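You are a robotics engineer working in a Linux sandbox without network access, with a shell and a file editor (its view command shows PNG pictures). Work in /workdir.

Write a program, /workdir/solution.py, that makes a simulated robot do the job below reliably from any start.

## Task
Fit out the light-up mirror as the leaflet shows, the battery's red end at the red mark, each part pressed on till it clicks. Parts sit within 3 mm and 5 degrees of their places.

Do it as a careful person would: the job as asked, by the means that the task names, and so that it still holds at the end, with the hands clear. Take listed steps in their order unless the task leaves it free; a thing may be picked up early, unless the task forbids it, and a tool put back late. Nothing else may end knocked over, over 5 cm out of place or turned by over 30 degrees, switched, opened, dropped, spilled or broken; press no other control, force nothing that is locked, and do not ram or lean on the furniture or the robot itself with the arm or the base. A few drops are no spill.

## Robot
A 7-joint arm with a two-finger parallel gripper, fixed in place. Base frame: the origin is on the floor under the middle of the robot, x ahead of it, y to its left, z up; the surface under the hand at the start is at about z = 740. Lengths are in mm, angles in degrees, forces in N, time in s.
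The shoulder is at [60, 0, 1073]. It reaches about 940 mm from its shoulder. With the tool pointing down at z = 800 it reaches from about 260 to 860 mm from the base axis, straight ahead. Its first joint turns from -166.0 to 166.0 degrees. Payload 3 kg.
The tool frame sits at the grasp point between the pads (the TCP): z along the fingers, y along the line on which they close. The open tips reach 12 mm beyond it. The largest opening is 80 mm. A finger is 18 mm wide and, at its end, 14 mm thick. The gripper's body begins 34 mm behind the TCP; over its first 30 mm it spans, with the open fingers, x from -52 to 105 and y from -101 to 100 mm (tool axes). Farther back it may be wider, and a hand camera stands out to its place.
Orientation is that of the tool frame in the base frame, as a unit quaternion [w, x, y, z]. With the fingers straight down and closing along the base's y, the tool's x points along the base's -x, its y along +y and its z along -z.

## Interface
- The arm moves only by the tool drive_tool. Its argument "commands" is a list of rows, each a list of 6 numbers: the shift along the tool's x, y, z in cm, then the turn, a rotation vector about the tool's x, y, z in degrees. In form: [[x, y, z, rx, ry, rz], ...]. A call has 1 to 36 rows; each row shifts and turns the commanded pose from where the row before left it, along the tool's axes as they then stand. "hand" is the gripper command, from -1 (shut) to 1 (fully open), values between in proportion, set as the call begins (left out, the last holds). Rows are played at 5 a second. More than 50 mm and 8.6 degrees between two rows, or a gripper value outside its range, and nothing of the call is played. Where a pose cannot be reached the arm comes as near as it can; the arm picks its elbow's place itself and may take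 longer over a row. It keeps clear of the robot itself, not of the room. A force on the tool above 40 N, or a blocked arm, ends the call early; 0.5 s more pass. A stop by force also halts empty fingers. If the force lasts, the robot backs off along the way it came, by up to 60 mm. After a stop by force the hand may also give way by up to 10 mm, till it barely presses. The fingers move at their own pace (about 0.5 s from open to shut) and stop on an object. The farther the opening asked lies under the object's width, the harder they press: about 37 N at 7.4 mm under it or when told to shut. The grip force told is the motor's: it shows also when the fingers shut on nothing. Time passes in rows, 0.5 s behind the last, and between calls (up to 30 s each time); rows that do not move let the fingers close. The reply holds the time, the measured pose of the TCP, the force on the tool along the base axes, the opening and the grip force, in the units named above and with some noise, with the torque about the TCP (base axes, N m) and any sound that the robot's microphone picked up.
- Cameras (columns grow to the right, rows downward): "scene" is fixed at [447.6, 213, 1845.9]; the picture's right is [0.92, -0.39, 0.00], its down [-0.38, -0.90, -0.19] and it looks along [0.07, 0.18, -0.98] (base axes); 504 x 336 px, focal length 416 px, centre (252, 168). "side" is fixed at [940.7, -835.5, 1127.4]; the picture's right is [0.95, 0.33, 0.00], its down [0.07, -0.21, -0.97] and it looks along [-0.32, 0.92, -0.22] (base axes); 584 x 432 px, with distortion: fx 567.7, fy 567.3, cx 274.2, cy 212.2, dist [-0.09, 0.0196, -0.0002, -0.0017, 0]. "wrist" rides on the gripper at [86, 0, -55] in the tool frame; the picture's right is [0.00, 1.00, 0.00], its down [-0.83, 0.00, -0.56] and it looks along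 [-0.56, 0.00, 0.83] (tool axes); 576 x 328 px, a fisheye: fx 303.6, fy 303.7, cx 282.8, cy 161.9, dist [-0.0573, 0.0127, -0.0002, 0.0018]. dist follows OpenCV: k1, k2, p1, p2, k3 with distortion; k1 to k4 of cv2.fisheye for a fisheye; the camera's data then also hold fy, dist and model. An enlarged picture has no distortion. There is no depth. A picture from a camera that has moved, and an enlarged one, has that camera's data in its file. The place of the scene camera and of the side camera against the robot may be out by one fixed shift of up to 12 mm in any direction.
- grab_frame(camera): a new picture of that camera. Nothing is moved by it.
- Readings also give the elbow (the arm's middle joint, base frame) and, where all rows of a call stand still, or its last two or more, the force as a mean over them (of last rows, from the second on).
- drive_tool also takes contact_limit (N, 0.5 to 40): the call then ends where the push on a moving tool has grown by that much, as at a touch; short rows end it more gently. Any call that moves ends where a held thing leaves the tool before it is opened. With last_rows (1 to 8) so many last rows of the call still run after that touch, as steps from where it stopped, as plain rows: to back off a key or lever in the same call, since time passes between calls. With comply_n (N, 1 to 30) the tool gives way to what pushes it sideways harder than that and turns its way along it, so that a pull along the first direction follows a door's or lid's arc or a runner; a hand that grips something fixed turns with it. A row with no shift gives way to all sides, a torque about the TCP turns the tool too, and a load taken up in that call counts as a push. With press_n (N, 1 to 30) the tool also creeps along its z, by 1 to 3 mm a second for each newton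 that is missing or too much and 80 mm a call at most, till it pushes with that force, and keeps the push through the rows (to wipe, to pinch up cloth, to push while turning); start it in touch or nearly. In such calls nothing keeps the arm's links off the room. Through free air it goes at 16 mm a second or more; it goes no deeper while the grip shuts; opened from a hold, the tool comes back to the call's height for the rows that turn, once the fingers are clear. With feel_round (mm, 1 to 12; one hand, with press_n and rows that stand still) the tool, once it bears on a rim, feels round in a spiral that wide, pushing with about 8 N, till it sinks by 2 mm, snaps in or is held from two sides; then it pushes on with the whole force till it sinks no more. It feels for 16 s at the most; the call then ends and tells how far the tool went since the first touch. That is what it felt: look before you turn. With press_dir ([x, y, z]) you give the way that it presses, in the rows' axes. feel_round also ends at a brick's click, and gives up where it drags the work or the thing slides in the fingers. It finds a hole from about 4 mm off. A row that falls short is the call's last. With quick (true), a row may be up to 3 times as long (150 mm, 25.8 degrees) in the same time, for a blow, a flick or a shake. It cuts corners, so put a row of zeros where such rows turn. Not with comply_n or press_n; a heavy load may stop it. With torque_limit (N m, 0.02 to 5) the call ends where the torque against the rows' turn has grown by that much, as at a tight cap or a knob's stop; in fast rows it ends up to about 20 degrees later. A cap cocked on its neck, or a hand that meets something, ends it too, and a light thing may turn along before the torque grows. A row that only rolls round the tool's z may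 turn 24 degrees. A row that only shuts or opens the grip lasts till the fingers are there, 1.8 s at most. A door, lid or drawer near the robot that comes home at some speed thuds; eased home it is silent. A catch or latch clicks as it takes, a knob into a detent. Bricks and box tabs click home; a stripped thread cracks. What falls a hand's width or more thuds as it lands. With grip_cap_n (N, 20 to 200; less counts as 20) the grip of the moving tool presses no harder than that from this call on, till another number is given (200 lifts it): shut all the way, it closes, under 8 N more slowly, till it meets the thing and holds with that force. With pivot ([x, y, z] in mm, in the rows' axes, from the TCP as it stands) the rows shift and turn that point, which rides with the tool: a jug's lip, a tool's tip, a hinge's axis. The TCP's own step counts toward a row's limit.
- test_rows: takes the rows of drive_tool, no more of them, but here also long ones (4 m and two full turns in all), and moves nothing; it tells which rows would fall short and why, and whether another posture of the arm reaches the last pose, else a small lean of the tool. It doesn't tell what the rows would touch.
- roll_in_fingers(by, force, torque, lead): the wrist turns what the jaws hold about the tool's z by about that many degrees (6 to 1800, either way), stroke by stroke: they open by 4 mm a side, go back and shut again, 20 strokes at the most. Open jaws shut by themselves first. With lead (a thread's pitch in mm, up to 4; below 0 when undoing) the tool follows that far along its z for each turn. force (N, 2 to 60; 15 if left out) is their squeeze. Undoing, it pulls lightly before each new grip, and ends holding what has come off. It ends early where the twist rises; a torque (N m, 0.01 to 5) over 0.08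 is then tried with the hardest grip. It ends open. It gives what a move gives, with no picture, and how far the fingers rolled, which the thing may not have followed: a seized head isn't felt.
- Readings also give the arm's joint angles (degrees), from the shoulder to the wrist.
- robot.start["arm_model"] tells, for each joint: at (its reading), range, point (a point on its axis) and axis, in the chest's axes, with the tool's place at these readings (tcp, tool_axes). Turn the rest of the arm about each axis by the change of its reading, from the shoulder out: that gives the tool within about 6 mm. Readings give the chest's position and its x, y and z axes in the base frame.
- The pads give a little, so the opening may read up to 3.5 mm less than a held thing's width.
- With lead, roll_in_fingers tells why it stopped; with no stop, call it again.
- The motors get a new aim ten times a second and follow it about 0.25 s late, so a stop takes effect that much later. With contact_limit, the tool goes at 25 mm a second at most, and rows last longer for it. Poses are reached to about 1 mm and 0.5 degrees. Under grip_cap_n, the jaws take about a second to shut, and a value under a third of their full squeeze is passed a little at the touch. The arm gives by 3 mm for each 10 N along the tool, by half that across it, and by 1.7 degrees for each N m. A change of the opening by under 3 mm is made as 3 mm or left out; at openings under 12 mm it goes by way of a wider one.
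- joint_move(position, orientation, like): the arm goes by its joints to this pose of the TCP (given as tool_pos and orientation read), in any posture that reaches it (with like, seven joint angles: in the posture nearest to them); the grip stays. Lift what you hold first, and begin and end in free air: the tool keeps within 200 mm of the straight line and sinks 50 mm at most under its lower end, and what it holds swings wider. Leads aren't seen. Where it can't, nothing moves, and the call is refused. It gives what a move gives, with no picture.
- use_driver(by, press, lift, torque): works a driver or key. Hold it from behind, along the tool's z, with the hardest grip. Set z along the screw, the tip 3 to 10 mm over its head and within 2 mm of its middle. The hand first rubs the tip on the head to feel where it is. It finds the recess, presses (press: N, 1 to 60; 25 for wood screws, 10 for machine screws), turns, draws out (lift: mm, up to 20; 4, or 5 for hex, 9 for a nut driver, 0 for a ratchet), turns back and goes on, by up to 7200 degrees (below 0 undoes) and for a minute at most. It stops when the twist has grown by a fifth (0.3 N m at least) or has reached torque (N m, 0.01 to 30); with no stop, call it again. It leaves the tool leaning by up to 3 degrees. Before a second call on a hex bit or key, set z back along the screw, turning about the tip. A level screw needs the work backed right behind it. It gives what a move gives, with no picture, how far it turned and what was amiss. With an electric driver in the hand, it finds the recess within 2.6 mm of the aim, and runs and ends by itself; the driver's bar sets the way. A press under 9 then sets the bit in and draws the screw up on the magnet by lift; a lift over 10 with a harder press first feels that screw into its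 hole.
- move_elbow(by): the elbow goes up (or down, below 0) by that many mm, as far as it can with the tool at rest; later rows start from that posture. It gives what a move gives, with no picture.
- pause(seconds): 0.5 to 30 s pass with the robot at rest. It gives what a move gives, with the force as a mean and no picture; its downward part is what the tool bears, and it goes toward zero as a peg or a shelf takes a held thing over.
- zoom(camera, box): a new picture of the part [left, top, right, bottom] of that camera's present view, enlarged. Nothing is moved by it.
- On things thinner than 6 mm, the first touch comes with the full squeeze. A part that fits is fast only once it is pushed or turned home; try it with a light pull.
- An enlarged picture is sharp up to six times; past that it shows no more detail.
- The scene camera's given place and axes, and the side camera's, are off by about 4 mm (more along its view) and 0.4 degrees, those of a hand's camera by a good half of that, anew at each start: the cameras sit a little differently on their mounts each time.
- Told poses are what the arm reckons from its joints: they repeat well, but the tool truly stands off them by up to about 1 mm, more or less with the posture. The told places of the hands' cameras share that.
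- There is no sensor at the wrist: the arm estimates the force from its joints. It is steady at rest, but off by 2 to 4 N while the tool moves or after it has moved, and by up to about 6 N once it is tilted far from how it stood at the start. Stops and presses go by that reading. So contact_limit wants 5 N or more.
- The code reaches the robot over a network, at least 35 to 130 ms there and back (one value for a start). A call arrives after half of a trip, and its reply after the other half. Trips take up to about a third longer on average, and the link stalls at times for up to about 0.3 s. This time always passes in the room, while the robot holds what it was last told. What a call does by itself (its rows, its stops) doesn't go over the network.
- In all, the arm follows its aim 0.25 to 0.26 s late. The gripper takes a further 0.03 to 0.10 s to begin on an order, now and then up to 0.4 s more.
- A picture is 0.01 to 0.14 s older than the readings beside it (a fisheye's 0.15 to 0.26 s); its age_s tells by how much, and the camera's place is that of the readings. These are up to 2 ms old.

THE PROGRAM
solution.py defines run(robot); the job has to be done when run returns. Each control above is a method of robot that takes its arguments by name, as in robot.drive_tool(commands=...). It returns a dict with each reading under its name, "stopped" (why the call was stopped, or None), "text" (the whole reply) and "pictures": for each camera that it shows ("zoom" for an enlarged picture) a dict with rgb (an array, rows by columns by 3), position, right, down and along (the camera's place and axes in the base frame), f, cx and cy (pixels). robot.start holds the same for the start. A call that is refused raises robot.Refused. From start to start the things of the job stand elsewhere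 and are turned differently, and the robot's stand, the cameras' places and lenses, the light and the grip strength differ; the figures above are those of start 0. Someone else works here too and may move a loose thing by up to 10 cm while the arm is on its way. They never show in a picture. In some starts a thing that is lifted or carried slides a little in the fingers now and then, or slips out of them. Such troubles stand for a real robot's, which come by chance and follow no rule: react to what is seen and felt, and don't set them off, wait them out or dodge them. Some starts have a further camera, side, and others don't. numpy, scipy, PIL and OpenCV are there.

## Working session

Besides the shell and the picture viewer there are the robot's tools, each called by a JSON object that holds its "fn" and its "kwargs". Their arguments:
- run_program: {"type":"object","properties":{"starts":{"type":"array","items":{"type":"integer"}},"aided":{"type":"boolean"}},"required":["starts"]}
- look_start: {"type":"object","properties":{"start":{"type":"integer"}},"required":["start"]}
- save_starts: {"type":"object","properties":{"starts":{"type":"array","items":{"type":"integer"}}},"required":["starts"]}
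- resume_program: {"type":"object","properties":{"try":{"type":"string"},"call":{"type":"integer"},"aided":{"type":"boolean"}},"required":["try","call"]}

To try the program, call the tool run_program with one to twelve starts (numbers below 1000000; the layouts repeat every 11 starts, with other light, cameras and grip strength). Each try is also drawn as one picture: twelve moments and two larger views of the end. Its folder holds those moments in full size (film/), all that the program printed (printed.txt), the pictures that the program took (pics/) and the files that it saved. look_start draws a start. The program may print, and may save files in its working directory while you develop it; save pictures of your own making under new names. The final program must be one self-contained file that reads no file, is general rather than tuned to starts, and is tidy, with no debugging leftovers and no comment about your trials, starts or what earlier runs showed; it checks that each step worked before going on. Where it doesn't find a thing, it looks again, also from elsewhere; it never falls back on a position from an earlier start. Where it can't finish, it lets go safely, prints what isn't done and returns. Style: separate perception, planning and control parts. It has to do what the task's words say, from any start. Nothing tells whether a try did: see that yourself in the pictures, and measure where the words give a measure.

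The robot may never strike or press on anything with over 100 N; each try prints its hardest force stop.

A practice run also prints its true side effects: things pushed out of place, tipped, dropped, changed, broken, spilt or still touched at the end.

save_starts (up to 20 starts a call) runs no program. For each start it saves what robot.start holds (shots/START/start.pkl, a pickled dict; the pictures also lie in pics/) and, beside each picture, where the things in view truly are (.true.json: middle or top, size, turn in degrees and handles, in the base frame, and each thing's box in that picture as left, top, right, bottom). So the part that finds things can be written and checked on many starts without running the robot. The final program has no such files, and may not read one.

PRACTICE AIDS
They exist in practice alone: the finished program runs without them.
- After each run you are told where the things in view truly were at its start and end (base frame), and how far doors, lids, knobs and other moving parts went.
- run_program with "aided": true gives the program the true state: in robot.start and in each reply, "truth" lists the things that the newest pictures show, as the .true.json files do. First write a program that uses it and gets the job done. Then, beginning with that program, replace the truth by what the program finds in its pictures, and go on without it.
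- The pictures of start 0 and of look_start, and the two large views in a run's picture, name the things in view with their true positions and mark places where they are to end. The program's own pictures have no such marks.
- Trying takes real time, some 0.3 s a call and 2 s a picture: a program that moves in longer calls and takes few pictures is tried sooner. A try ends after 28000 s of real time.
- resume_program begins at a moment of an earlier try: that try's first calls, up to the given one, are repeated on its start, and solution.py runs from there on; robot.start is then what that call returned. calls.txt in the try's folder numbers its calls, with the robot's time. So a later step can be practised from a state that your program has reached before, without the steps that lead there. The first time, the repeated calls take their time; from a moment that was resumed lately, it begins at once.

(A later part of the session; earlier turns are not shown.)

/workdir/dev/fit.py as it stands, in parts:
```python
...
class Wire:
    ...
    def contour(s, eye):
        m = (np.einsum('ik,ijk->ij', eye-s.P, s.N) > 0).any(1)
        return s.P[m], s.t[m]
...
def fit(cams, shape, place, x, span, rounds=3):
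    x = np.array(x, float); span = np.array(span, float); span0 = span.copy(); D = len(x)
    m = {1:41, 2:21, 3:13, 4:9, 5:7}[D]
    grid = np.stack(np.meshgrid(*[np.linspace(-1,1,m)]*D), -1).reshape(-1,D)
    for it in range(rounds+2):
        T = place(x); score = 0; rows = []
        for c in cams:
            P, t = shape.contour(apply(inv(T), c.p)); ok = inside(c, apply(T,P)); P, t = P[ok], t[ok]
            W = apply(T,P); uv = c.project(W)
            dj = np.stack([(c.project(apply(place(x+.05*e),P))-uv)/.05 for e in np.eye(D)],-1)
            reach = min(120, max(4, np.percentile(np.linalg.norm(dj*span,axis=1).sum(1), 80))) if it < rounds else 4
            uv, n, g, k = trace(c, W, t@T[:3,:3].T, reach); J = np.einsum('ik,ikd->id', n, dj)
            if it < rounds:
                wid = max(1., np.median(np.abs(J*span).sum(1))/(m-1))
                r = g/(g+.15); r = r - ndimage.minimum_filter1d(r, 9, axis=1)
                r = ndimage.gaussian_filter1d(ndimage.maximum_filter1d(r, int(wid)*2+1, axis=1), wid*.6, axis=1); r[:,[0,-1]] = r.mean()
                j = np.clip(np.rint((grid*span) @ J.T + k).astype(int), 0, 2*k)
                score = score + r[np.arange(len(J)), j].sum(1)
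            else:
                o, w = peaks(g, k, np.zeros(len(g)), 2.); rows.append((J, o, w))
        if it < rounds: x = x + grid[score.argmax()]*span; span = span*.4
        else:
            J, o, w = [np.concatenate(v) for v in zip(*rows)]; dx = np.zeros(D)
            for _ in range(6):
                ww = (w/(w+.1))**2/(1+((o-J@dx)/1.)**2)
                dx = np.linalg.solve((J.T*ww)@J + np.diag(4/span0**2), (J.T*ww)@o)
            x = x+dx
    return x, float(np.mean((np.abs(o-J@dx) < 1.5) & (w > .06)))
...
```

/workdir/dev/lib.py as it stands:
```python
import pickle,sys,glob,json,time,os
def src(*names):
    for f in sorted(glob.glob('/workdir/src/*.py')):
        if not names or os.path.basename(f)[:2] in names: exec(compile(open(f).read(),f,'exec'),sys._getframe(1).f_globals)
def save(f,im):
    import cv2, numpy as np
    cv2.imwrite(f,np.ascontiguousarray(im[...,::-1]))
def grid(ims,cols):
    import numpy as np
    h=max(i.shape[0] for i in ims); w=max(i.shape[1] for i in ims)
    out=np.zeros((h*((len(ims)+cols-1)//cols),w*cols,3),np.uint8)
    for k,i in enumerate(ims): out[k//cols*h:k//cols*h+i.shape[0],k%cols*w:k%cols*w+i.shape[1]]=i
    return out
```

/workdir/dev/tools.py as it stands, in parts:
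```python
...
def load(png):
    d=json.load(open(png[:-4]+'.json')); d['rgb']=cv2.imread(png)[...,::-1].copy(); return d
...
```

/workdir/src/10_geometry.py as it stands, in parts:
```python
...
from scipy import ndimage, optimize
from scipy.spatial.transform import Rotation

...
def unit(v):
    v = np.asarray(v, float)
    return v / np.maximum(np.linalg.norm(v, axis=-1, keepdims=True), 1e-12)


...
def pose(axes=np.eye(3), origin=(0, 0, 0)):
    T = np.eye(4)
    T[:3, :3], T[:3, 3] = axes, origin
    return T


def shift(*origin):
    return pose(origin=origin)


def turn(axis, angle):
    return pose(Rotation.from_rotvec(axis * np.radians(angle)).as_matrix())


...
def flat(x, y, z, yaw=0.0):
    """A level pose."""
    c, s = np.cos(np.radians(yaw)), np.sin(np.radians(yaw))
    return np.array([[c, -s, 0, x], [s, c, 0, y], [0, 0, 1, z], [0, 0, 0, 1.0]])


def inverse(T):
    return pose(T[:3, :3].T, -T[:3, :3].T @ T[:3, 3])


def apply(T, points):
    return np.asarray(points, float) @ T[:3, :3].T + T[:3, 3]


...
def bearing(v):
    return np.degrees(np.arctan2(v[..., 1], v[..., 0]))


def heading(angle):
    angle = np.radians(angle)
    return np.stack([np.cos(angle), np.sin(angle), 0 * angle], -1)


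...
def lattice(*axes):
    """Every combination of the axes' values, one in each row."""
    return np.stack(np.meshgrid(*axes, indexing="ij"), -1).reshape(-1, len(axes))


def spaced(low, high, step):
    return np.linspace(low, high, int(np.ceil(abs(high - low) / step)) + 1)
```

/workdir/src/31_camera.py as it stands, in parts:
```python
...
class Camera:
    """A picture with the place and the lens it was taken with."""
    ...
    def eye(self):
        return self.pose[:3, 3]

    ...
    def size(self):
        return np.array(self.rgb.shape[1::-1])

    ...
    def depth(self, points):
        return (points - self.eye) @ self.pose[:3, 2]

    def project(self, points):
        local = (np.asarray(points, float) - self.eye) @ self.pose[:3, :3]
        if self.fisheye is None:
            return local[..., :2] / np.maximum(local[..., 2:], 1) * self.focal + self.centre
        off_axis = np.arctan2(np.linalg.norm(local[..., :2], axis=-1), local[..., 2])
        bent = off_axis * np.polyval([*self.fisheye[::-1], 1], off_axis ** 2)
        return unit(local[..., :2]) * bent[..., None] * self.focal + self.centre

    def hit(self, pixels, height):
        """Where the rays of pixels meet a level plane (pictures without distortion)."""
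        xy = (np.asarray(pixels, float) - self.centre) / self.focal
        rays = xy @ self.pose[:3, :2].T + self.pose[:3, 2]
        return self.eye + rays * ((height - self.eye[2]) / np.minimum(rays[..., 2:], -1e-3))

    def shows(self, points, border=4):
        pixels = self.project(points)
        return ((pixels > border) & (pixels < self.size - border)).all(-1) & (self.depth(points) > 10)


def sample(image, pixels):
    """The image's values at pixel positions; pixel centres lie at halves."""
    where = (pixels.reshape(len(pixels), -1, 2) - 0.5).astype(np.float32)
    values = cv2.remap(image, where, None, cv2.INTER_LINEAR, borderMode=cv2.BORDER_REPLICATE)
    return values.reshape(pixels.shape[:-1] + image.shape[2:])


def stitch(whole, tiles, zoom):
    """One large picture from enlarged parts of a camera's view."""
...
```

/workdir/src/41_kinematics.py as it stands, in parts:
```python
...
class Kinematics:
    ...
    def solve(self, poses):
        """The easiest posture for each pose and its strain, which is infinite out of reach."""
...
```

View /workdir/m1.png

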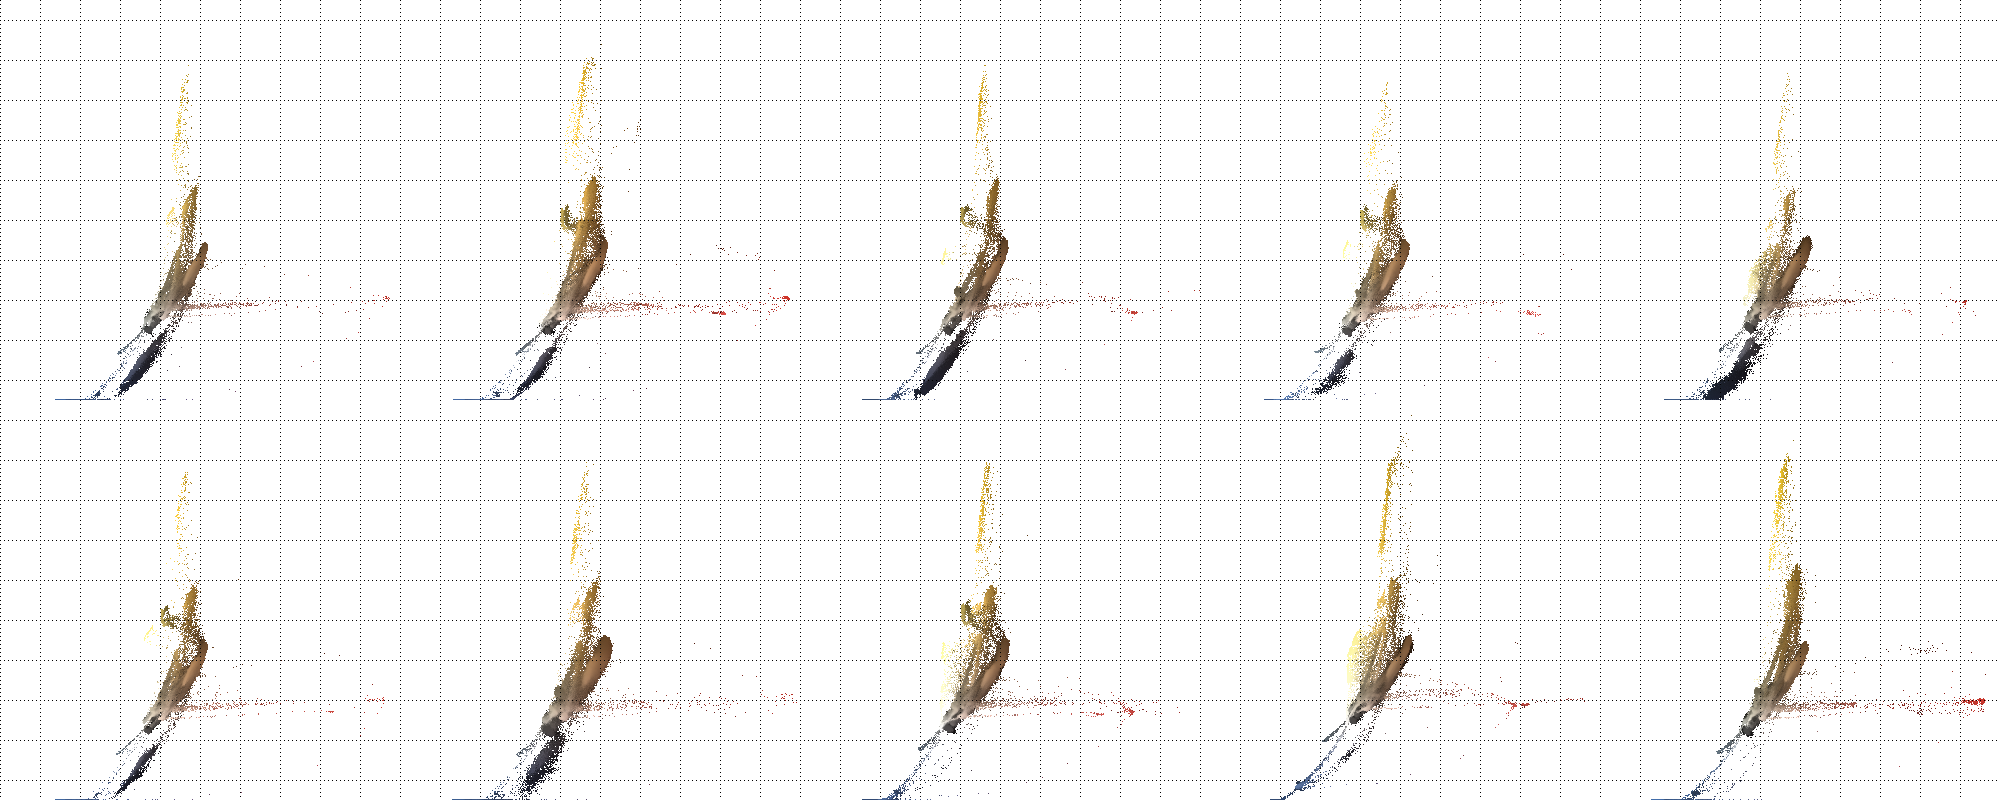

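```bash
cd /workdir && cat > src/20_models.py <<'E'
# ======================================================================================
# Models of the things and of the hand
# ======================================================================================

TABLE_TOP = 740.0

# Colour classes, as bits, so that a surface can allow several.
WOOD, WHITE, PINK, DARK, YELLOW, BLUE, RED = (1 << bit for bit in range(7))
ANY = 127


class Lathe:
    """A solid of revolution about z, from smooth runs of (radius, height) with their colours."""

    def __init__(self, *runs):
        profile, normals, paints = [], [], []
        for run, paint in runs:
            run = np.array(run, float)
            length = np.r_[0, np.cumsum(np.linalg.norm(np.diff(run, axis=0), axis=1))]
            at = spaced(0, length[-1], 1.2)
            profile.append(np.stack([np.interp(at, length, column) for column in run.T], 1))
            normals.append(unit(np.gradient(profile[-1], axis=0))[:, ::-1] * [1, -1])
            paints += [paint] * len(at)
        self.creases = np.cumsum([len(run) for run in profile])[:-1] - 1
        profile, normals = np.vstack(profile), np.vstack(normals)
        self.radial = heading(np.linspace(0, 360, 73))
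        self.mesh = profile[:, None, :1] * self.radial + profile[:, None, 1:] * Z
        self.mesh_normals = normals[:, None, :1] * self.radial + normals[:, None, 1:] * Z
        self.points, self.normals = self.mesh.reshape(-1, 3), self.mesh_normals.reshape(-1, 3)
        self.paints = np.repeat(paints, 73)
        self.areas = np.repeat(profile[:, 0], 73) * 0.1
        self.hull = self.points[ConvexHull(self.points).vertices]
        self.low = profile[:, 1].min() - 1
        corners = np.vstack([profile, profile[::-1] * [-1, 1]]) + [30, -self.low]
        section = cv2.fillPoly(np.zeros((600, 600), np.uint8), [np.rint(corners * 10).astype(np.int32)], 1)
        self.section = cv2.erode(section, np.ones((5, 5)))[:, 300:] > 0

    def contains(self, points):
        row = np.clip((points[..., 2] - self.low) * 10, 0, 599).astype(int)
        column = np.clip(np.hypot(points[..., 0], points[..., 1]) * 10, 0, 299).astype(int)
        return self.section[row, column]

    def edges(self, eye):
        """Points on the outline and the creases seen from the eye, and their tangents."""
        facing = ((eye - self.mesh) * self.mesh_normals).sum(-1)
        smooth = np.setdiff1d(np.arange(len(facing) - 1), self.creases)
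        points, tangents = [], []
        for a, b in ((np.s_[:, :-1], np.s_[:, 1:]), (smooth, smooth + 1)):
            flips = facing[a] * facing[b] < 0
            w = (facing[a][flips] / (facing[a][flips] - facing[b][flips]))[:, None]
            points.append(self.mesh[a][flips] * (1 - w) + self.mesh[b][flips] * w)
            normals = self.mesh_normals[a][flips] * (1 - w) + self.mesh_normals[b][flips] * w
            tangents.append(np.cross(normals, eye - points[-1]))
        for i in self.creases:
            seen = (np.maximum(facing[i], facing[i + 1]) > 0)[:-1:2]
            points.append(self.mesh[i, :-1:2][seen])
            tangents.append(np.cross(Z, self.radial[:-1:2][seen]))
        points, tangents = np.vstack(points), unit(np.vstack(tangents))
        sight = points[:, None] + unit(eye - points)[:, None] * np.arange(0.6, 45, 1.2)[:, None]
        seen = ~self.contains(sight).any(1)
        return points[seen], tangents[seen]


class Block:
    """A box between two corners; with no height it is a rectangle drawn on a surface."""

    def __init__(self, low, high, paint=lambda points: ANY, step=1.5):
        bounds = np.array([low, high], float).T
        self.hull = lattice(*bounds)
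        ticks = [spaced(*pair, step) for pair in bounds]
        points, normals, lines = [], [], []
        for i, j, k in ((0, 1, 2), (1, 2, 0), (2, 0, 1)):
            for side in (0, 1):
                points.append(lattice(*[[bounds[n, side]] if n == i else ticks[n] for n in range(3)]))
                normals += [np.eye(3)[i] * (2 * side - 1)] * len(points[-1])
                for other in (0, 1) if low[2] < high[2] else (1,) if j == 2 else (0, 1):
                    if low[2] == high[2] and i == 2 and side == 0:
                        continue
                    for along in ticks[k][1:-1]:
                        point = np.empty(3)
                        point[[i, j, k]] = bounds[i, side], bounds[j, other], along
                        lines.append([point, np.eye(3)[k], normals[-1], np.eye(3)[j] * (2 * other - 1)])
        self.points, self.normals, self.lines = np.vstack(points), np.array(normals), np.array(lines)
        self.paints = np.broadcast_to(paint(self.points), len(self.points))
        self.areas = np.full(len(self.points), step ** 2)

    def edges(self, eye):
        points, tangents = self.lines[:, 0], self.lines[:, 1]
        seen = (np.einsum("ik,ijk->ij", eye - points, self.lines[:, 2:]) > 0).any(1)
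        return points[seen], tangents[seen]


def arc(radius, centre, first, last):
    return (np.array(centre) + radius * heading(np.linspace(first, last, 40))[:, :2]).tolist()


def faceted(profile, paint):
    """Runs for a Lathe with a crease at every corner of the profile."""
    return [(pair, paint) for pair in zip(profile, profile[1:])]


def slab(length, width, height, paint=lambda points: ANY, step=1.5):
    return Block((-length / 2, -width / 2, 0), (length / 2, width / 2, height), paint, step)


def resting(shape, *turns):
    """The pose of a shape that is turned and then stands on z = 0, its middle over the origin."""
    T = np.linalg.multi_dot([np.eye(4), np.eye(4), *turns])
    middle = apply(T, (shape.hull.min(0) + shape.hull.max(0)) / 2)
    return shift(-middle[0], -middle[1], -apply(T, shape.hull)[:, 2].min()) @ T


@dataclass(eq=False)
class Kind:
    """A sort of thing. Its z points up once it is fitted."""
    name: str
    shape: object
    colour: int               # its main colour class
    breadth: tuple            # least and greatest radius of that colour's patch, seen from above
    rests: list               # ways it lies on a level surface, the usual ones first
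    grip: float = 0.0         # height on its z at which the pads take it
    seats: list = field(default_factory=list)   # its places, in the frame's axes
    spins: tuple = tuple(range(0, 360, 15))     # turns about its z that leave it the same
    entry: float = 0.0        # how far over its place it first meets the frame

    def __post_init__(self):
        self.rests = [resting(self.shape, *turns) for turns in self.rests]
        self.size = np.ptp(self.shape.hull, axis=0)
        self.middle = self.shape.hull.min(0) + self.size / 2
        self.round = isinstance(self.shape, Lathe)


UPRIGHT, INVERTED, LYING = [], [turn(X, 180)], [turn(Y, 90)]
ON_A_SIDE = [[turn(X, 90)], [turn(X, -90)]]
SOCKETS = [(-116, 100), (-39, 100), (39, 100), (116, 100), (-116, 27), (116, 27), (-116, -46), (116, -46)]
BAY, ON_PIN, DIM_PIN, RED_MARK = (0, -100), (-105, -100), (105, -100), (42, -100)
DECK = 26.0   # height of the frame's top
METAL = ANY & ~YELLOW

LAMP = Kind(
    "lamp",
    Lathe(*faceted([(0, -10), (3.35, -10), (4.35, -9), (4.35, 0)], METAL),
          *faceted([(4.35, 0), (8, 0), (8, 5)], WHITE | PINK | DARK),
          ([(7.9, 5), *arc(4, (3.9, 14), 0, 90), (0, 18)], YELLOW)),
    YELLOW, (4, 9.5), [LYING], grip=13, seats=[(*at, DECK + 12) for at in SOCKETS], entry=10)
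GLOBE = Kind(
    "globe",
    Lathe(*faceted([(12, -16), (12, -26), (15, -26)], WHITE | DARK | PINK),
          ([(15, -26), *arc(19.4, (0, 0), -39.4, 90)], WHITE)),
    WHITE, (12, 24), [[turn(Y, 85.5)], UPRIGHT], grip=0, seats=[(*at, DECK + 26) for at in SOCKETS], entry=30)
BATTERY = Kind(
    "battery", slab(53.5, 28, 22, lambda points: np.where(points[:, 0] > 16.7, RED, BLUE | DARK | WHITE)),
    BLUE, (6, 22), [UPRIGHT, *ON_A_SIDE, INVERTED], grip=22, seats=[(*BAY, DECK - 9)], spins=(0,), entry=9)
COVER = Kind(
    "cover", slab(62, 35, 18, lambda points: DARK),
    DARK, (8, 26), [UPRIGHT, *ON_A_SIDE, INVERTED], grip=16, seats=[(*BAY, DECK)], spins=(0, 180), entry=14)
BUTTON = Kind(
    "button", Lathe(*faceted([(0, 0), (9, 0), (9, 14), (0, 14)], DARK)),
    DARK, (5, 12), [UPRIGHT, LYING, INVERTED], grip=14, seats=[(*ON_PIN, DECK)], entry=10)
KNOB = Kind(
    "knob", Lathe(*faceted([(0, 0), (12, 0), (12, 16), (0, 16)], YELLOW)),
    YELLOW, (7, 16), [UPRIGHT, LYING, INVERTED], grip=16, seats=[(*DIM_PIN, DECK)], entry=12)
PARTS = [LAMP, GLOBE, BATTERY, COVER, BUTTON, KNOB]


def frame_paint(points):
    to_socket = np.linalg.norm(points[:, None, :2] - np.array(SOCKETS), axis=-1).min(1)
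    inner = (np.abs(points[:, :2] - [0, -20]) < [135, 105]).all(1)
    return np.where(inner | (to_socket < 25), ANY, WHITE | PINK)


FRAME = Kind("frame", slab(296, 266, DECK, frame_paint, 2.5), ANY & ~WOOD, (90, 170), [UPRIGHT], spins=(0, 90, 180, 270))
RACK = Kind("rack", slab(165, 85, 15, lambda points: DARK, 2.5), DARK, (30, 55), [UPRIGHT], spins=(0, 180))
LEAFLET = Kind("leaflet", slab(420, 297, 0, lambda points: ANY & ~WOOD, 2.5), ANY & ~WOOD, (55, 220),
               [[turn(X, 60)]], spins=(0,))

SOCKET = Lathe(*faceted([(11.5, 0), (11.5, 11), (10.5, 12), (5.75, 12), (4.75, 11), (4.75, 0)], YELLOW))
FITTINGS = [(SOCKET, shift(*at, DECK)) for at in SOCKETS] + [
    (Lathe(*faceted([(3, 0), (3, height), (0, height)], METAL)), shift(*at, DECK))
    for at, height in ((ON_PIN, 10), (DIM_PIN, 12))]
MARKINGS = [(slab(175, 137, 0), shift(0, 4, DECK)), (slab(56, 29.5, 0), shift(*BAY, DECK)),
            (slab(10, 18, 0), shift(*RED_MARK, DECK))]


@dataclass(eq=False)
class Thing:
    kind: Kind
    pose: np.ndarray

    @property
    def middle(self):
        return apply(self.pose, self.kind.middle)

    @property
    def solid(self):
        return self.kind.shape, self.pose


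E
python3 - <<'E'
import re
s=open('/workdir/src/10_geometry.py').read()
s=s.replace("from scipy.spatial.transform","from scipy.spatial import ConvexHull\nfrom scipy.spatial.transform")
open('/workdir/src/10_geometry.py','w').write(s)
E
cd dev; cat > t4.py <<'E'
from lib import *; t=time.time(); src('10','20','31'); print(time.time()-t)
for k in PARTS+[FRAME,RACK,LEAFLET]: print(k.name,k.size,k.middle,len(k.shape.points),len(k.shape.hull),k.rests[0][:3,3].round(1))
print(len(MARKINGS[2][0].lines))
d=sorted(glob.glob('/workdir/runs/018_*'))[2]
s=pickle.load(open(d+'/survey.pkl','rb')); c=stitch(Camera(s['whole']),[Camera(t) for t in s['tiles']],3)
L=np.log(cv2.GaussianBlur(c.rgb.astype(np.float32),(0,0),1)+8)
for n,(x,y) in dict(wood=(1000,650),pink=(700,520),pink2=(900,500),globe=(642,625),globe2=(585,465),gl3=(735,240),mirror=(800,480),mirror2=(850,430),leaf=(1200,380),cover=(700,692),rack=(960,730),button=(900,597),knob=(830,864),bay=(770,412),blue=(873,803),sock=(698,486),wall=(1300,200),floor=(700,900)).items():
    p=L[y-1:y+2,x-1:x+2].mean((0,1)); print(n,(np.array([p[0]-p[1]-.31,p[1]-p[2]-.38,p[1]-4.63])).round(2))
E
python3 t4.py
```

```text
0.5289154052734375
lamp [16. 16. 28.] [0. 0. 4.] 3212 792 [-4.  0.  8.]
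globe [38.77120383 38.77120383 45.4       ] [ 0.   0.  -3.3] 4599 2089 [ 3.3  0.  19.4]
battery [53.5 28.  22. ] [ 0.  0. 11.] 3304 8 [0. 0. 0.]
cover [62. 35. 18.] [0. 0. 9.] 3918 8 [0. 0. 0.]
button [18. 18. 14.] [0. 0. 7.] 2263 144 [0. 0. 0.]
knob [24. 24. 16.] [0. 0. 8.] 2701 144 [0. 0. 0.]
frame [296. 266.  26.] [ 0.  0. 13.] 31392 8 [0. 0. 0.]
rack [165.  85.  15.] [0.  0.  7.5] 6118 8 [0. 0. 0.]
leaflet [420. 297.   0.] [0. 0. 0.] 41138 8 [  0.    0.  128.6]
34
wood [-0.01 -0.    0.14]
pink [-0.18 -0.29  0.62]
pink2 [-0.17 -0.27  0.59]
globe [-0.25 -0.28  0.78]
globe2 [-0.24 -0.28  0.71]
gl3 [-0.23 -0.28  0.71]
mirror [-0.18 -0.16 -0.07]
mirror2 [-0.21 -0.16  0.02]
leaf [-0.21 -0.25 -0.63]
cover [-0.24 -0.33  0.04]
rack [-0.26 -0.35 -0.29]
button [-0.23 -0.31 -0.59]
knob [-0.28  0.03  0.91]
bay [-0.17 -0.28  0.47]
blue [-0.55 -0.7   0.16]
sock [-0.03  0.31 -0.05]
wall [-0.19 -0.21  0.33]
floor [-0.2  -0.22  0.39]
```

```bash
cd /workdir && cat > src/32_edges.py <<'E'
def silhouette(camera, points):
    """The convex outline of points in the picture."""
    return cv2.convexHull(np.rint(camera.project(points) - 0.5).clip(-9999, 9999).astype(np.int32))


def visible_edges(camera, solids, blockers=()):
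    """The solids' edges that the picture shows; each solid is a shape and its pose.

    Solids hide those behind them, and blockers (clouds of points) hide everything.
    """
    width, height = camera.size
    hidden = np.zeros((height, width), np.uint8)
    for cloud in blockers:
        outline = silhouette(camera, cloud[camera.depth(cloud) > 5])
        cv2.polylines(cv2.fillConvexPoly(hidden, outline, 1), [outline], True, 1, 9)
    found = [np.empty((0, 6))]
    for shape, T in sorted(solids, key=lambda solid: draw_order(camera, *solid)):
        hull = apply(T, shape.hull)
        if isinstance(shape, Lathe) and not camera.shows(hull).any():
            continue
        points, tangents = shape.edges(apply(inverse(T), camera.eye))
        edges = np.hstack([apply(T, points), tangents @ T[:3, :3].T])
        edges = edges[camera.shows(edges[:, :3])]
        columns, rows = camera.project(edges[:, :3]).astype(int).T
        found.append(edges[hidden[rows, columns] == 0])
        if np.ptp(shape.hull[:, 2]) > 0 and (camera.depth(hull) > 5).all():
            cv2.fillConvexPoly(hidden, silhouette(camera, hull), 1)
    return np.hsplit(np.vstack(found), 2)


def draw_order(camera, shape, T):
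    """Near things first, then what is drawn on the frame, then the frame's body."""
    layer = 2 if shape is FRAME.shape else int(np.ptp(shape.hull[:, 2]) == 0)
    return layer, np.linalg.norm(apply(T, shape.hull.mean(0)) - camera.eye)


class Probe:
    """The picture's contrast across a model's edges, up to reach pixels on either side."""

    def __init__(self, camera, points, tangents, reach):
        self.pixels = camera.project(points)
        along = unit(camera.project(points + 0.1 * tangents) - self.pixels)
        self.across, self.reach = along[:, ::-1] * [1, -1], int(reach) + 2
        steps = np.arange(-self.reach - 1, self.reach + 2)[:, None, None]
        where = (self.pixels[:, None, None] + self.across[:, None, None] * steps
                 + along[:, None, None] * np.array([-1.5, 0, 1.5])[:, None])
        profile = sample(camera.tone, where).mean(2)
        self.slope = np.linalg.norm(profile[:, 2:] - profile[:, :-2], axis=-1)
        self.contrast = self.slope / (profile[:, 1:-1].mean(-1) + 25)

    def votes(self, offsets, blur):
        """For each row of offsets, how much edge lies there."""
        strength = self.contrast / (self.contrast + 0.15)
        strength -= ndimage.minimum_filter1d(strength, 9, axis=1)
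        strength = ndimage.maximum_filter1d(strength, 2 * int(blur) + 1, axis=1)
        strength = ndimage.gaussian_filter1d(strength, 0.6 * blur, axis=1)
        strength[:, [0, -1]] = strength.mean()
        columns = np.rint(offsets + self.reach).astype(int).clip(0, 2 * self.reach)
        return strength[np.arange(len(strength)), columns].sum(1)

    def nearest(self):
        """The offset of the nearest clear edge at each point, and that edge's contrast."""
        slope, rows = self.slope, np.arange(len(self.slope))
        peaks = (slope[:, 1:-1] >= slope[:, :-2]) & (slope[:, 1:-1] > slope[:, 2:])
        contrast, offsets = self.contrast[:, 1:-1] * peaks, np.arange(1 - self.reach, self.reach)
        best = (contrast / (contrast + 0.15) * np.exp(-0.5 * (offsets / (0.35 * self.reach)) ** 2)).argmax(1)
        before, at, after = (slope[rows, best + k] for k in range(3))
        fraction = 0.5 * (before - after) / np.minimum(before - 2 * at + after, -1e-6)
        return offsets[best] + fraction.clip(-1, 1), contrast[rows, best]


def robust_step(jacobian, offsets, contrast, prior):
    """The change that brings a model's edges onto the picture's, and the share of them that agree."""
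    change = np.zeros(jacobian.shape[1])
    for _ in range(8):
        weights = (contrast / (contrast + 0.1)) ** 2 / (1 + (offsets - jacobian @ change) ** 2)
        change = np.linalg.solve((jacobian.T * weights) @ jacobian + np.diag(4 / prior ** 2),
                                 (jacobian.T * weights) @ offsets)
    return change, np.mean((np.abs(offsets - jacobian @ change) < 1.6) & (contrast > 0.05))


def fit_edges(camera, solids, motion, span, blockers=(), rounds=3):
    """Finds how solids have moved: the x, each within its span, for which motion(x) fits best.

    Returns x and the share of the visible edges that the picture bears out.
    """
    span = np.array(span, float)
    x, quality, count = np.zeros(len(span)), 0.0, {2: 21, 3: 13, 4: 9, 5: 7, 6: 5}[len(span)]
    grid = lattice(*[np.linspace(-1, 1, count)] * len(span))
    for stage in range(rounds + 2):
        moved = motion(x)
        points, tangents = visible_edges(camera, [(shape, moved @ T) for shape, T in solids], blockers)
        if len(points) < 12:
            return x, 0.0
        keep = slice(None, None, len(points) // 500 + 1) if stage < rounds else slice(None)
        points, tangents = points[keep], tangents[keep]
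        rates = np.stack([camera.project(apply(motion(x + step) @ inverse(moved), points))
                          - camera.project(points) for step in 0.02 * np.eye(len(x))], -1) / 0.02
        if stage < rounds:
            window = span * 0.4 ** stage
            reach = np.percentile((np.linalg.norm(rates, axis=1) * window).sum(1), 80)
            probe = Probe(camera, points, tangents, np.clip(reach, 4, 120))
            jacobian = np.einsum("ik,ikd->id", probe.across, rates)
            blur = max(1.0, np.median(np.abs(jacobian * window).sum(1)) / (count - 1))
            x = x + window * grid[probe.votes((grid * window) @ jacobian.T, blur).argmax()]
        else:
            probe = Probe(camera, points, tangents, 4)
            change, quality = robust_step(np.einsum("ik,ikd->id", probe.across, rates), *probe.nearest(), span)
            x = x + change
    return x, quality


def sliding(thing):
    """A thing's motion on its surface: a shift and, unless it makes no difference, a turn."""
    centre = shift(*thing.middle)
    return lambda x: centre @ flat(x[0], x[1], 0, *x[2:]) @ inverse(centre)


def stands_round(thing):
    return thing.kind.round and abs(thing.pose[2, 2]) > 0.9


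def solids_of(thing, fitted=()):
    """The solids that a thing shows; for the frame, with the parts fitted to it."""
    if thing.kind is not FRAME:
        return [thing.solid]
    return [thing.solid] + [(shape, thing.pose @ T) for shape, T in [*FITTINGS, *MARKINGS, *fitted]]


def locate(camera, thing, reach, swing, blockers=(), fitted=(), rounds=3):
    """The thing where its edges are seen, within reach and swing of where it is thought to be."""
    span = [reach, reach] if stands_round(thing) else [reach, reach, swing]
    x, quality = fit_edges(camera, solids_of(thing, fitted), sliding(thing), span, blockers, rounds)
    return Thing(thing.kind, sliding(thing)(x) @ thing.pose), quality


E
cat > src/33_survey.py <<'E'
def filled(mask):
    return ndimage.binary_fill_holes(mask)


def opened(mask, size):
    return cv2.morphologyEx(mask.astype(np.uint8), cv2.MORPH_OPEN, np.ones((size, size))) > 0


class View:
    """A picture of the table from above, sorted into colour classes by comparison with the wood."""

    def __init__(self, camera):
        self.camera = camera
        self.scale = camera.focal[0] / (camera.eye[2] - TABLE_TOP)
        red, green, blue = np.moveaxis(np.log(camera.tone + 8), -1, 0)
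        warmth = np.clip((red - blue) * 250, 0, 255).astype(np.uint8)
        warm = cv2.threshold(warmth, 0, 1, cv2.THRESH_OTSU)[1]
        labels, _ = ndimage.label(opened(warm, int(14 * self.scale) + 1))
        areas = np.bincount(labels.ravel(), minlength=2)[1:]
        wood = np.isin(labels, 1 + np.flatnonzero(areas >= 0.25 * areas.max()))
        self.table = np.zeros(wood.shape, np.uint8)
        cv2.fillConvexPoly(self.table, cv2.convexHull(cv2.findNonZero(wood.astype(np.uint8))), 1)
        u, v, light = (band - np.median(band[wood]) for band in (red - green, green - blue, green))
        self.redness = u - 0.55 * v
        self.classes = np.select(
            [self.redness > 0.25, (v - 1.8 * u > 0.22) & (v > -0.12), u + v < -0.85, u + v > -0.29, light > 0.2],
            [RED, YELLOW, BLUE, WOOD, WHITE], DARK).astype(np.uint8)

    def at(self, points, image=None):
        """The classes seen at points, or another image's values; 0 outside the picture."""
        image = self.classes if image is None else image
        pixels = np.floor(self.camera.project(points)).astype(int)
        inside = pixels.clip(0, self.camera.size - 1)
        return image[inside[..., 1], inside[..., 0]] * (inside == pixels).all(-1)

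    def mask(self, thing):
        outline = silhouette(self.camera, apply(thing.pose, thing.kind.shape.hull))
        return cv2.fillConvexPoly(np.zeros_like(self.table), outline, 1) > 0

    def learn_frame(self, frame):
        """Sets the frame's own tint apart from white, so that a globe on it stands out."""
        pale = self.mask(frame) & (self.classes == WHITE)
        if pale.any():
            tint = cv2.GaussianBlur(self.redness, (0, 0), 1.5)
            self.classes[pale & (tint > np.median(tint[pale]) - 0.035)] = PINK

    def patches(self, kind, allowed):
        """Pixels at the middles of patches that have the kind's colour and breadth."""
        mask = cv2.morphologyEx((self.classes & kind.colour > 0).astype(np.uint8), cv2.MORPH_CLOSE, np.ones((3, 3)))
        mask = (filled(mask & self.table) if kind.breadth[1] > 20 else mask) & allowed
        coarse = max(1, int(kind.breadth[0] * self.scale / 5))
        radius = cv2.distanceTransform(np.pad(mask[::coarse, ::coarse], 1).astype(np.uint8), cv2.DIST_L2, 5)
        radius = radius[1:-1, 1:-1] * coarse / self.scale
        spread = kind.breadth[0] * self.scale / coarse
        smooth = cv2.GaussianBlur(radius, (0, 0), spread)
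        peaks = (smooth == ndimage.maximum_filter(smooth, 2 * int(spread) + 3))
        return np.argwhere(peaks & (radius > kind.breadth[0]) & (radius < kind.breadth[1]))[:, ::-1] * coarse + 0.5

    def likeness(self, thing, shifts):
        """How well the colours in and round the thing match it, for each of the shifts."""
        shape, camera = thing.kind.shape, self.camera
        facing = (unit(apply(inverse(thing.pose), camera.eye) - shape.points) * shape.normals).sum(1)
        area = np.cumsum(shape.areas * facing.clip(0) * (facing > 0.25) * (shape.paints != ANY))
        chosen = np.searchsorted(area, (np.arange(151) + 0.5) / 151 * area[-1])
        seen = self.at(apply(thing.pose, shape.points[chosen]) + shifts[:, None])
        inside = np.where(seen == 0, 0.7, seen & shape.paints[chosen] > 0).mean(1)
        outline = camera.project(apply(thing.pose, shape.hull[::len(shape.hull) // 150 + 1]))
        outline = outline[ConvexHull(outline).vertices]
        outline = np.vstack([outline, outline[:1]])
        length = np.r_[0, np.cumsum(np.linalg.norm(np.diff(outline, axis=0), axis=1))]
        ring = np.stack([np.interp(np.linspace(0, length[-1], 60), length, line) for line in outline.T], 1)
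        ring += unit(ring - ring.mean(0)) * self.scale * (2 + 0.04 * thing.kind.size.max())
        ring = camera.hit(ring, thing.middle[2]) + shifts[:, None]
        spill = (self.at(ring) & thing.kind.colour > 0) & (self.at(ring, self.table) > 0)
        return inside - 0.6 * spill.mean(1)

    def match(self, kind, rest, spot, yaws):
        """The best likeness of the kind lying near the spot, and the thing that gives it."""
        reach, swing = 0.35 * kind.size.max(), 180 / len(yaws)
        for _ in range(3):
            shifts = lattice(*[np.linspace(-reach, reach, 7)] * 2, [0])
            scores = np.array([self.likeness(Thing(kind, flat(*spot, yaw) @ rest), shifts) for yaw in yaws])
            row, column = np.unravel_index(scores.argmax(), scores.shape)
            spot, yaw = spot + shifts[column], yaws[row]
            yaws = yaw + swing * np.linspace(-1, 1, 5) if len(yaws) > 1 else yaws
            reach, swing = reach / 3, swing / 2
        return scores.max(), Thing(kind, flat(*spot, yaw) @ rest)

    def candidates(self, kind, allowed, surface=lambda pixel: TABLE_TOP, rests=None):
        """Where the kind seems to lie, likeliest first."""
        found = []
        for pixel in self.patches(kind, allowed):
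            for rest in kind.rests[:rests]:
                floor = surface(pixel)
                spot = np.r_[self.camera.hit(pixel, floor + apply(rest, kind.middle)[2])[:2], floor]
                period = 180 if len(kind.spins) in (2, 4) else 360
                yaws = [0] if stands_round(Thing(kind, rest)) else np.arange(0, period, period / 16)
                found.append(self.match(kind, rest, spot, yaws))
        return sorted(found, key=lambda entry: -entry[0])


def find_frame(view, fitted):
    """The frame, told from its likenesses and turned the right way by its edges; else None."""
    tried = []
    for _, rough in view.candidates(FRAME, view.table > 0)[:3]:
        for spin in FRAME.spins:
            tried.append(locate(view.camera, Thing(FRAME, rough.pose @ turn(Z, spin)), 24, 8, fitted=fitted, rounds=4))
    frame, quality = max(tried, key=lambda entry: entry[1], default=(None, 0))
    return frame if quality > 0.45 else None


def find_fixture(view, kind, allowed):
    """The rack or the leaflet, or None."""
    for likeness, rough in view.candidates(kind, allowed)[:1]:
        if likeness > 0.6:
            return locate(view.camera, rough, 0.06 * kind.size.max(), 5)[0]
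    return None


E
cat > dev/dbg.py <<'E'
def draw(camera, solids, blockers=(), im=None, colour=(255,0,255)):
    im = camera.rgb.copy() if im is None else im
    P,_ = visible_edges(camera, solids, blockers)
    for u,v in camera.project(P).astype(int): im[v,u]=colour
    return im
PAL=np.zeros((128,3),np.uint8); PAL[[WOOD,WHITE,PINK,DARK,YELLOW,BLUE,RED]]=[(130,90,50),(255,255,255),(255,170,200),(40,40,40),(255,255,0),(0,80,255),(255,0,0)]
E
cd dev; cat > t5.py <<'E'
from lib import *; src('10','20','31','32','33'); exec(open('dbg.py').read())
ims=[]
for d in sorted(glob.glob('/workdir/runs/018_*')):
    s=pickle.load(open(d+'/survey.pkl','rb')); c=stitch(Camera(s['whole']),[Camera(t) for t in s['tiles']],3)
    t=time.time(); v=View(c); t1=time.time(); F=find_frame(v,[]); t2=time.time()
    tr=json.load(open(f"/workdir/shots/{d.split('start')[1]}/pics/000_side.true.json"))['things'][0]
    v.learn_frame(F); ok=(v.table>0)&~v.mask(F); L=find_fixture(v,LEAFLET,ok); R=find_fixture(v,RACK,ok); t3=time.time()
    print(d[-8:],F.middle.round(1),bearing(F.pose[:3,0]).round(1),tr['centre'],tr['yaw'],np.round([t1-t,t2-t1,t3-t2],1),L is None,R is None)
    im=PAL[v.classes]//(2-v.table[...,None]); im=cv2.resize(im,None,fx=.33,fy=.33,interpolation=cv2.INTER_AREA)
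    for th in (F,L,R):
        if th:
            for u,w in (c.project(visible_edges(c,solids_of(th))[0])*.33).astype(int): im[min(w,332),min(u,498)]=(0,255,0)
    ims.append(im)
save('/workdir/m2.png',grid(ims,4))
E
python3 t5.py
```

```text
8_start1 [482.3 359.2 753. ] -116.2 [483.0, 350.0, 759.0] -116.0 [0.2 1.1 0.2] False False
_start14 [427.9 286.6 753. ] -34.0 [416.0, 292.0, 759.0] -34.0 [0.2 1.2 0.3] False False
_start18 [679.7  35.6 753. ] 173.6 [680.0, 31.0, 759.0] 174.0 [0.1 1.2 0.3] False False
_start21 [420.5 368.9 753. ] -45.0 [431.0, 361.0, 759.0] -45.0 [0.1 1.1 0.3] False False
_start23 [480.2 349.2 753. ] -116.4 [483.0, 350.0, 759.0] -116.0 [0.1 1.2 0.3] False False
8_start4 [405.5 393.9 753. ] -45.0 [396.0, 396.0, 759.0] -45.0 [0.1 1.  0.2] False False
8_start5 [465.8 407.  753. ] -142.5 [461.0, 399.0, 759.0] -142.0 [0.1 1.2 0.2] False False
8_start6 [524.2 311.8 753. ] -54.8 [526.0, 304.0, 759.0] -55.0 [0.1 1.2 0.3] False False
8_start8 [405.5 466.7 753. ] -45.2 [396.0, 467.0, 759.0] -45.0 [0.1 0.7 0.1] True False
8_start9 [ 595.1 -111.6  753. ] -90.7 [589.0, -108.0, 759.0] -91.0 [0.2 1.2 0.3] False False
```

View /workdir/m2.png

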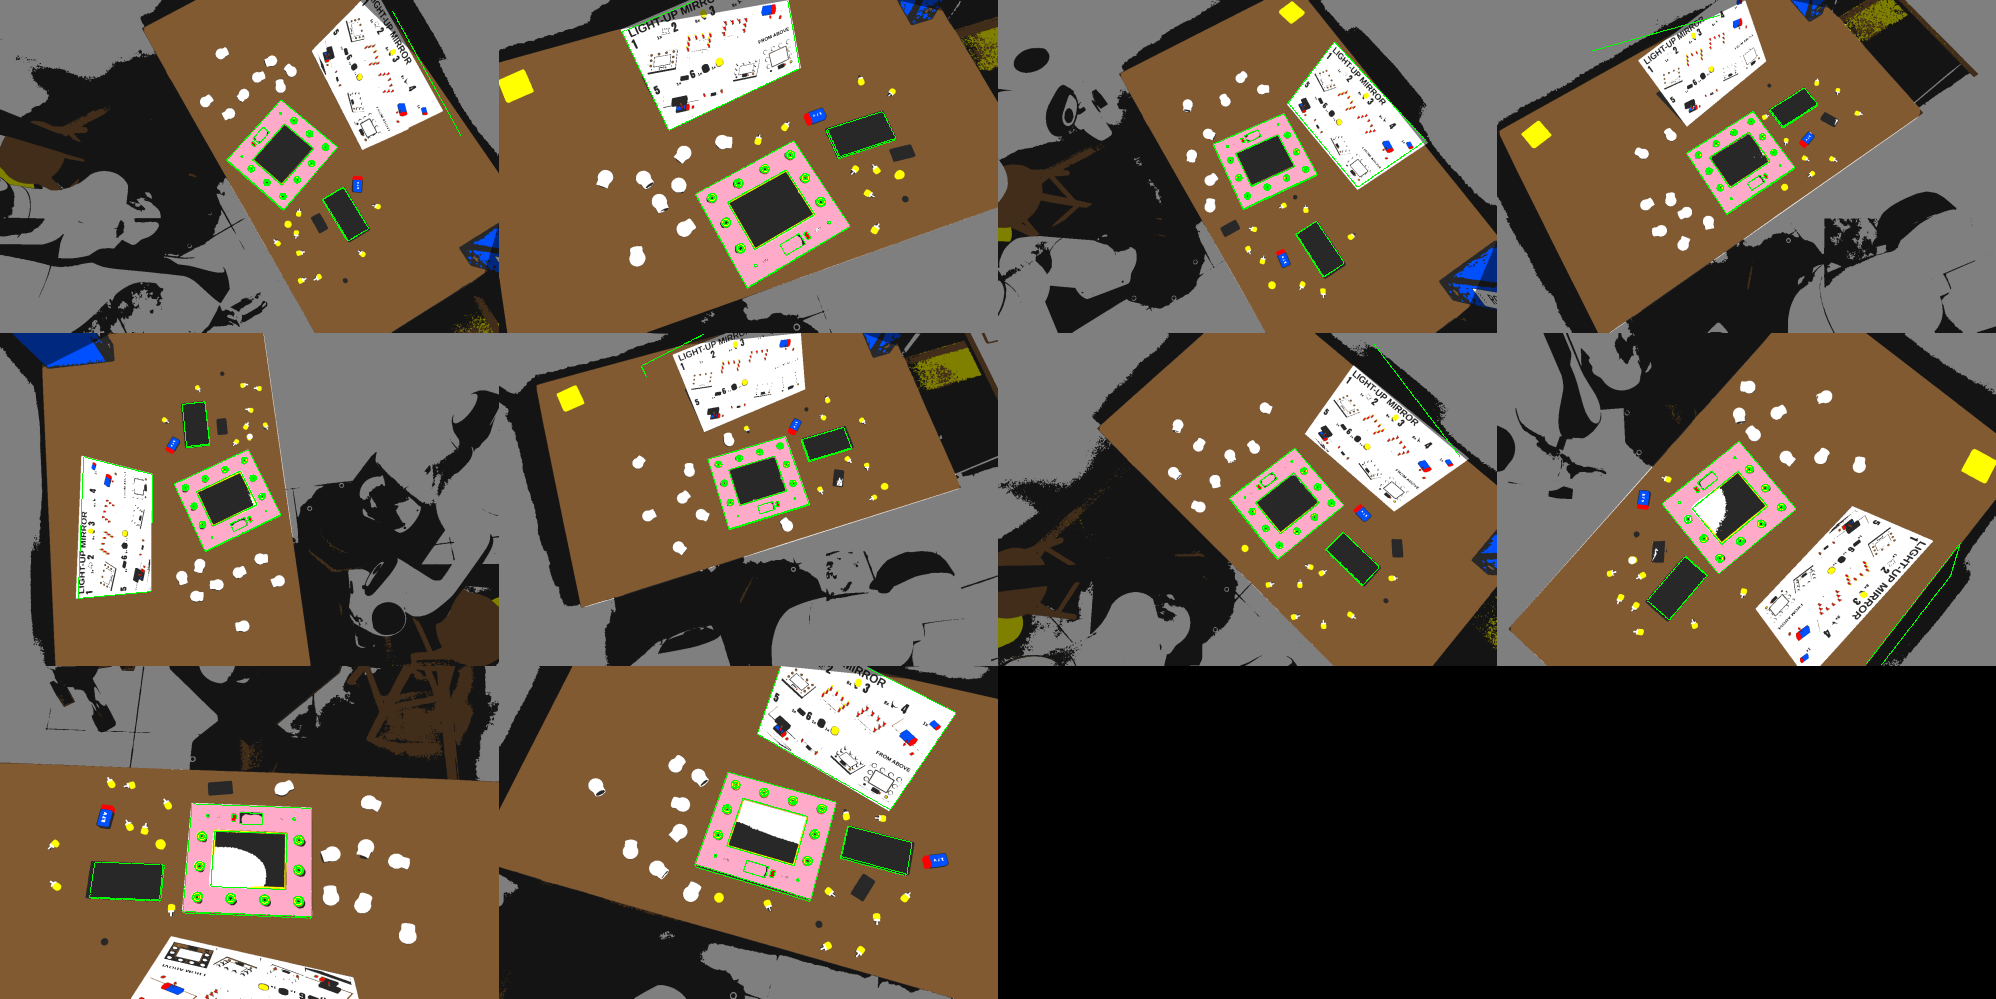

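```bash
cd /workdir && python3 - <<'E'
s=open('src/33_survey.py').read()
i=s.index('def find_fixture')
s=s[:i]+'''def find_rack(view, allowed):
    for likeness, rough in view.candidates(RACK, allowed)[:1]:
        if likeness > 0.7:
            return locate(view.camera, rough, 8, 5)[0]
    return None


def find_leaflet(view, allowed):
    """The leaning sheet whose foot, laid along a side of the largest pale patch, covers it best."""
    labels, count = ndimage.label(opened(filled((view.classes != WOOD) & allowed), int(50 * view.scale)))
    if not count:
        return None
    patch = labels == 1 + np.argmax(ndimage.sum(view.classes == WHITE, labels, range(1, count + 1)))
    outline = cv2.convexHull(cv2.findNonZero(patch.astype(np.uint8)))
    corners = view.camera.hit(cv2.approxPolyDP(outline, 8 * view.scale, True)[:, 0], TABLE_TOP)
    tried = []
    for a, b in zip(corners, np.roll(corners, 1, axis=0)):
        yaw = bearing(b - a) + 180 * (np.cross(b - a, corners.mean(0) - a)[2] < 0)
        for along in np.linspace(-0.5, 0.5, 5) * (LEAFLET.size[0] - np.linalg.norm(b - a)):
            sheet = Thing(LEAFLET, flat(*(a + b) / 2, yaw) @ shift(along, 0, 0) @ LEAFLET.rests[0])
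            sheet.pose = shift(*sheet.middle - apply(sheet.pose, [0, -LEAFLET.size[1] / 2, 0])) @ sheet.pose
            sheet.pose[2, 3] = TABLE_TOP + LEAFLET.rests[0][2, 3]
            covered = view.mask(sheet) & allowed
            tried.append(((covered & patch).sum() / (covered | patch).sum(), sheet))
    overlap, sheet = max(tried, key=lambda entry: entry[0])
    return locate(view.camera, sheet, 30, 6, rounds=4)[0] if overlap > 0.55 else None


def floor_under(point, platforms):
    """The height of the frame or the rack if the point is over one of them, else the table's."""
    for thing in platforms:
        if (np.abs(apply(inverse(thing.pose), point)[:2]) < thing.kind.size[:2] / 2).all():
            return thing.pose[2, 3] + thing.kind.size[2]
    return TABLE_TOP


def find_parts(view, wanted, allowed, platforms):
    """The loose parts in view, at most as many of each kind as are wanted."""
    def surface(pixel):
        return floor_under(view.camera.hit(pixel, TABLE_TOP + DECK + 10), platforms)

    tried = []
    for kind in PARTS:
        for likeness, rough in view.candidates(kind, allowed, surface) if wanted[kind] else ():
            if likeness > 0.55:
                part, quality = locate(view.camera, rough, 3, 12, rounds=2)
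                tried.append((likeness + 0.7 * quality + 0.1 * usual(part), part))
    parts = []
    for score, part in sorted(tried, key=lambda entry: -entry[0]):
        apart = all(np.linalg.norm(part.middle - other.middle) > 0.42 * (part.kind.size.min() + other.kind.size.min())
                    for other in parts)
        if score > 1.0 and apart and sum(other.kind is part.kind for other in parts) < wanted[part.kind]:
            parts.append(part)
    return parts


def usual(part):
    """Whether the part lies in its kind's first way."""
    return part.pose[2, :3] @ part.kind.rests[0][2, :3] > 0.9 or (
        part.kind.round and abs(part.pose[2, 2] - part.kind.rests[0][2, 2]) < 0.3)


'''
s=s.replace("light > 0.2]","light > 0.28]")
open('src/33_survey.py','w').write(s)
s=open('src/20_models.py').read()
s=s.replace('slab(62, 35, 18, lambda points: DARK)','slab(62, 35, 18, lambda points: DARK | WHITE)')
open('src/20_models.py','w').write(s)
E
cd dev; cat > t5.py <<'E'
from lib import *; src('10','20','31','32','33'); exec(open('dbg.py').read())
ims=[]; out={}
for d in sorted(glob.glob('/workdir/runs/018_*')):
    s=pickle.load(open(d+'/survey.pkl','rb')); c=stitch(Camera(s['whole']),[Camera(t) for t in s['tiles']],3)
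    v=View(c); F=find_frame(v,[]); t2=time.time()
    n=d.split('start')[1]
    tr=json.load(open(f"/workdir/shots/{n}/pics/000_side.true.json"))['things']
    v.learn_frame(F); ok=(v.table>0)&~v.mask(F); L=find_leaflet(v,ok); R=find_rack(v,ok); t3=time.time()
    P=find_parts(v,{k:len(k.seats) for k in PARTS},ok&~v.mask(L)&~v.mask(R),[F,R])
    off=F.middle[:2]-tr[0]['centre'][:2]
    e=[min(np.linalg.norm(p.middle[:2]-off-t['centre'][:2]) for p in P) for t in tr[1:]]
    print(d[-8:],np.round([t3-t2,time.time()-t3],1),[sum(p.kind is k for p in P) for k in PARTS],[p.kind.name for p in P if not usual(p)],np.max(e).round(1))
    im=c.rgb.copy()
    for th in (F,L,R,*P): draw(c,solids_of(th),im=im,colour=(0,255,0))
    ims.append(im); out[n]=[(t.kind.name,t.pose) for t in (F,L,R,*P)]
pickle.dump(out,open('found.pkl','wb'))
save('/workdir/m2.png',grid([cv2.resize(i,None,fx=.33,fy=.33,interpolation=cv2.INTER_AREA) for i in ims],4)); save('/workdir/m1.png',ims[7])
E
python3 t5.py
```

```text
8_start1 [0.3 3.5] [8, 8, 1, 1, 1, 1] [] 1.8
_start14 [0.3 3. ] [8, 8, 1, 1, 1, 1] ['globe'] 1.9
_start18 [0.3 4. ] [8, 8, 1, 1, 1, 1] [] 4.0
_start21 [0.3 3. ] [8, 8, 1, 1, 1, 1] ['button'] 6.1
_start23 [0.2 2. ] [8, 8, 1, 1, 1, 0] [] 4.3
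8_start4 [0.3 2.8] [8, 8, 1, 1, 1, 1] ['button'] 6.7
8_start5 [0.3 3.7] [7, 8, 1, 1, 1, 1] [] 80.8
8_start6 [0.3 2.5] [8, 8, 1, 1, 1, 0] [] 3.8
8_start8 [0.3 2.8] [8, 8, 1, 1, 1, 1] [] 7.7
8_start9 [0.3 2.8] [8, 8, 1, 1, 1, 1] [] 7.7
```

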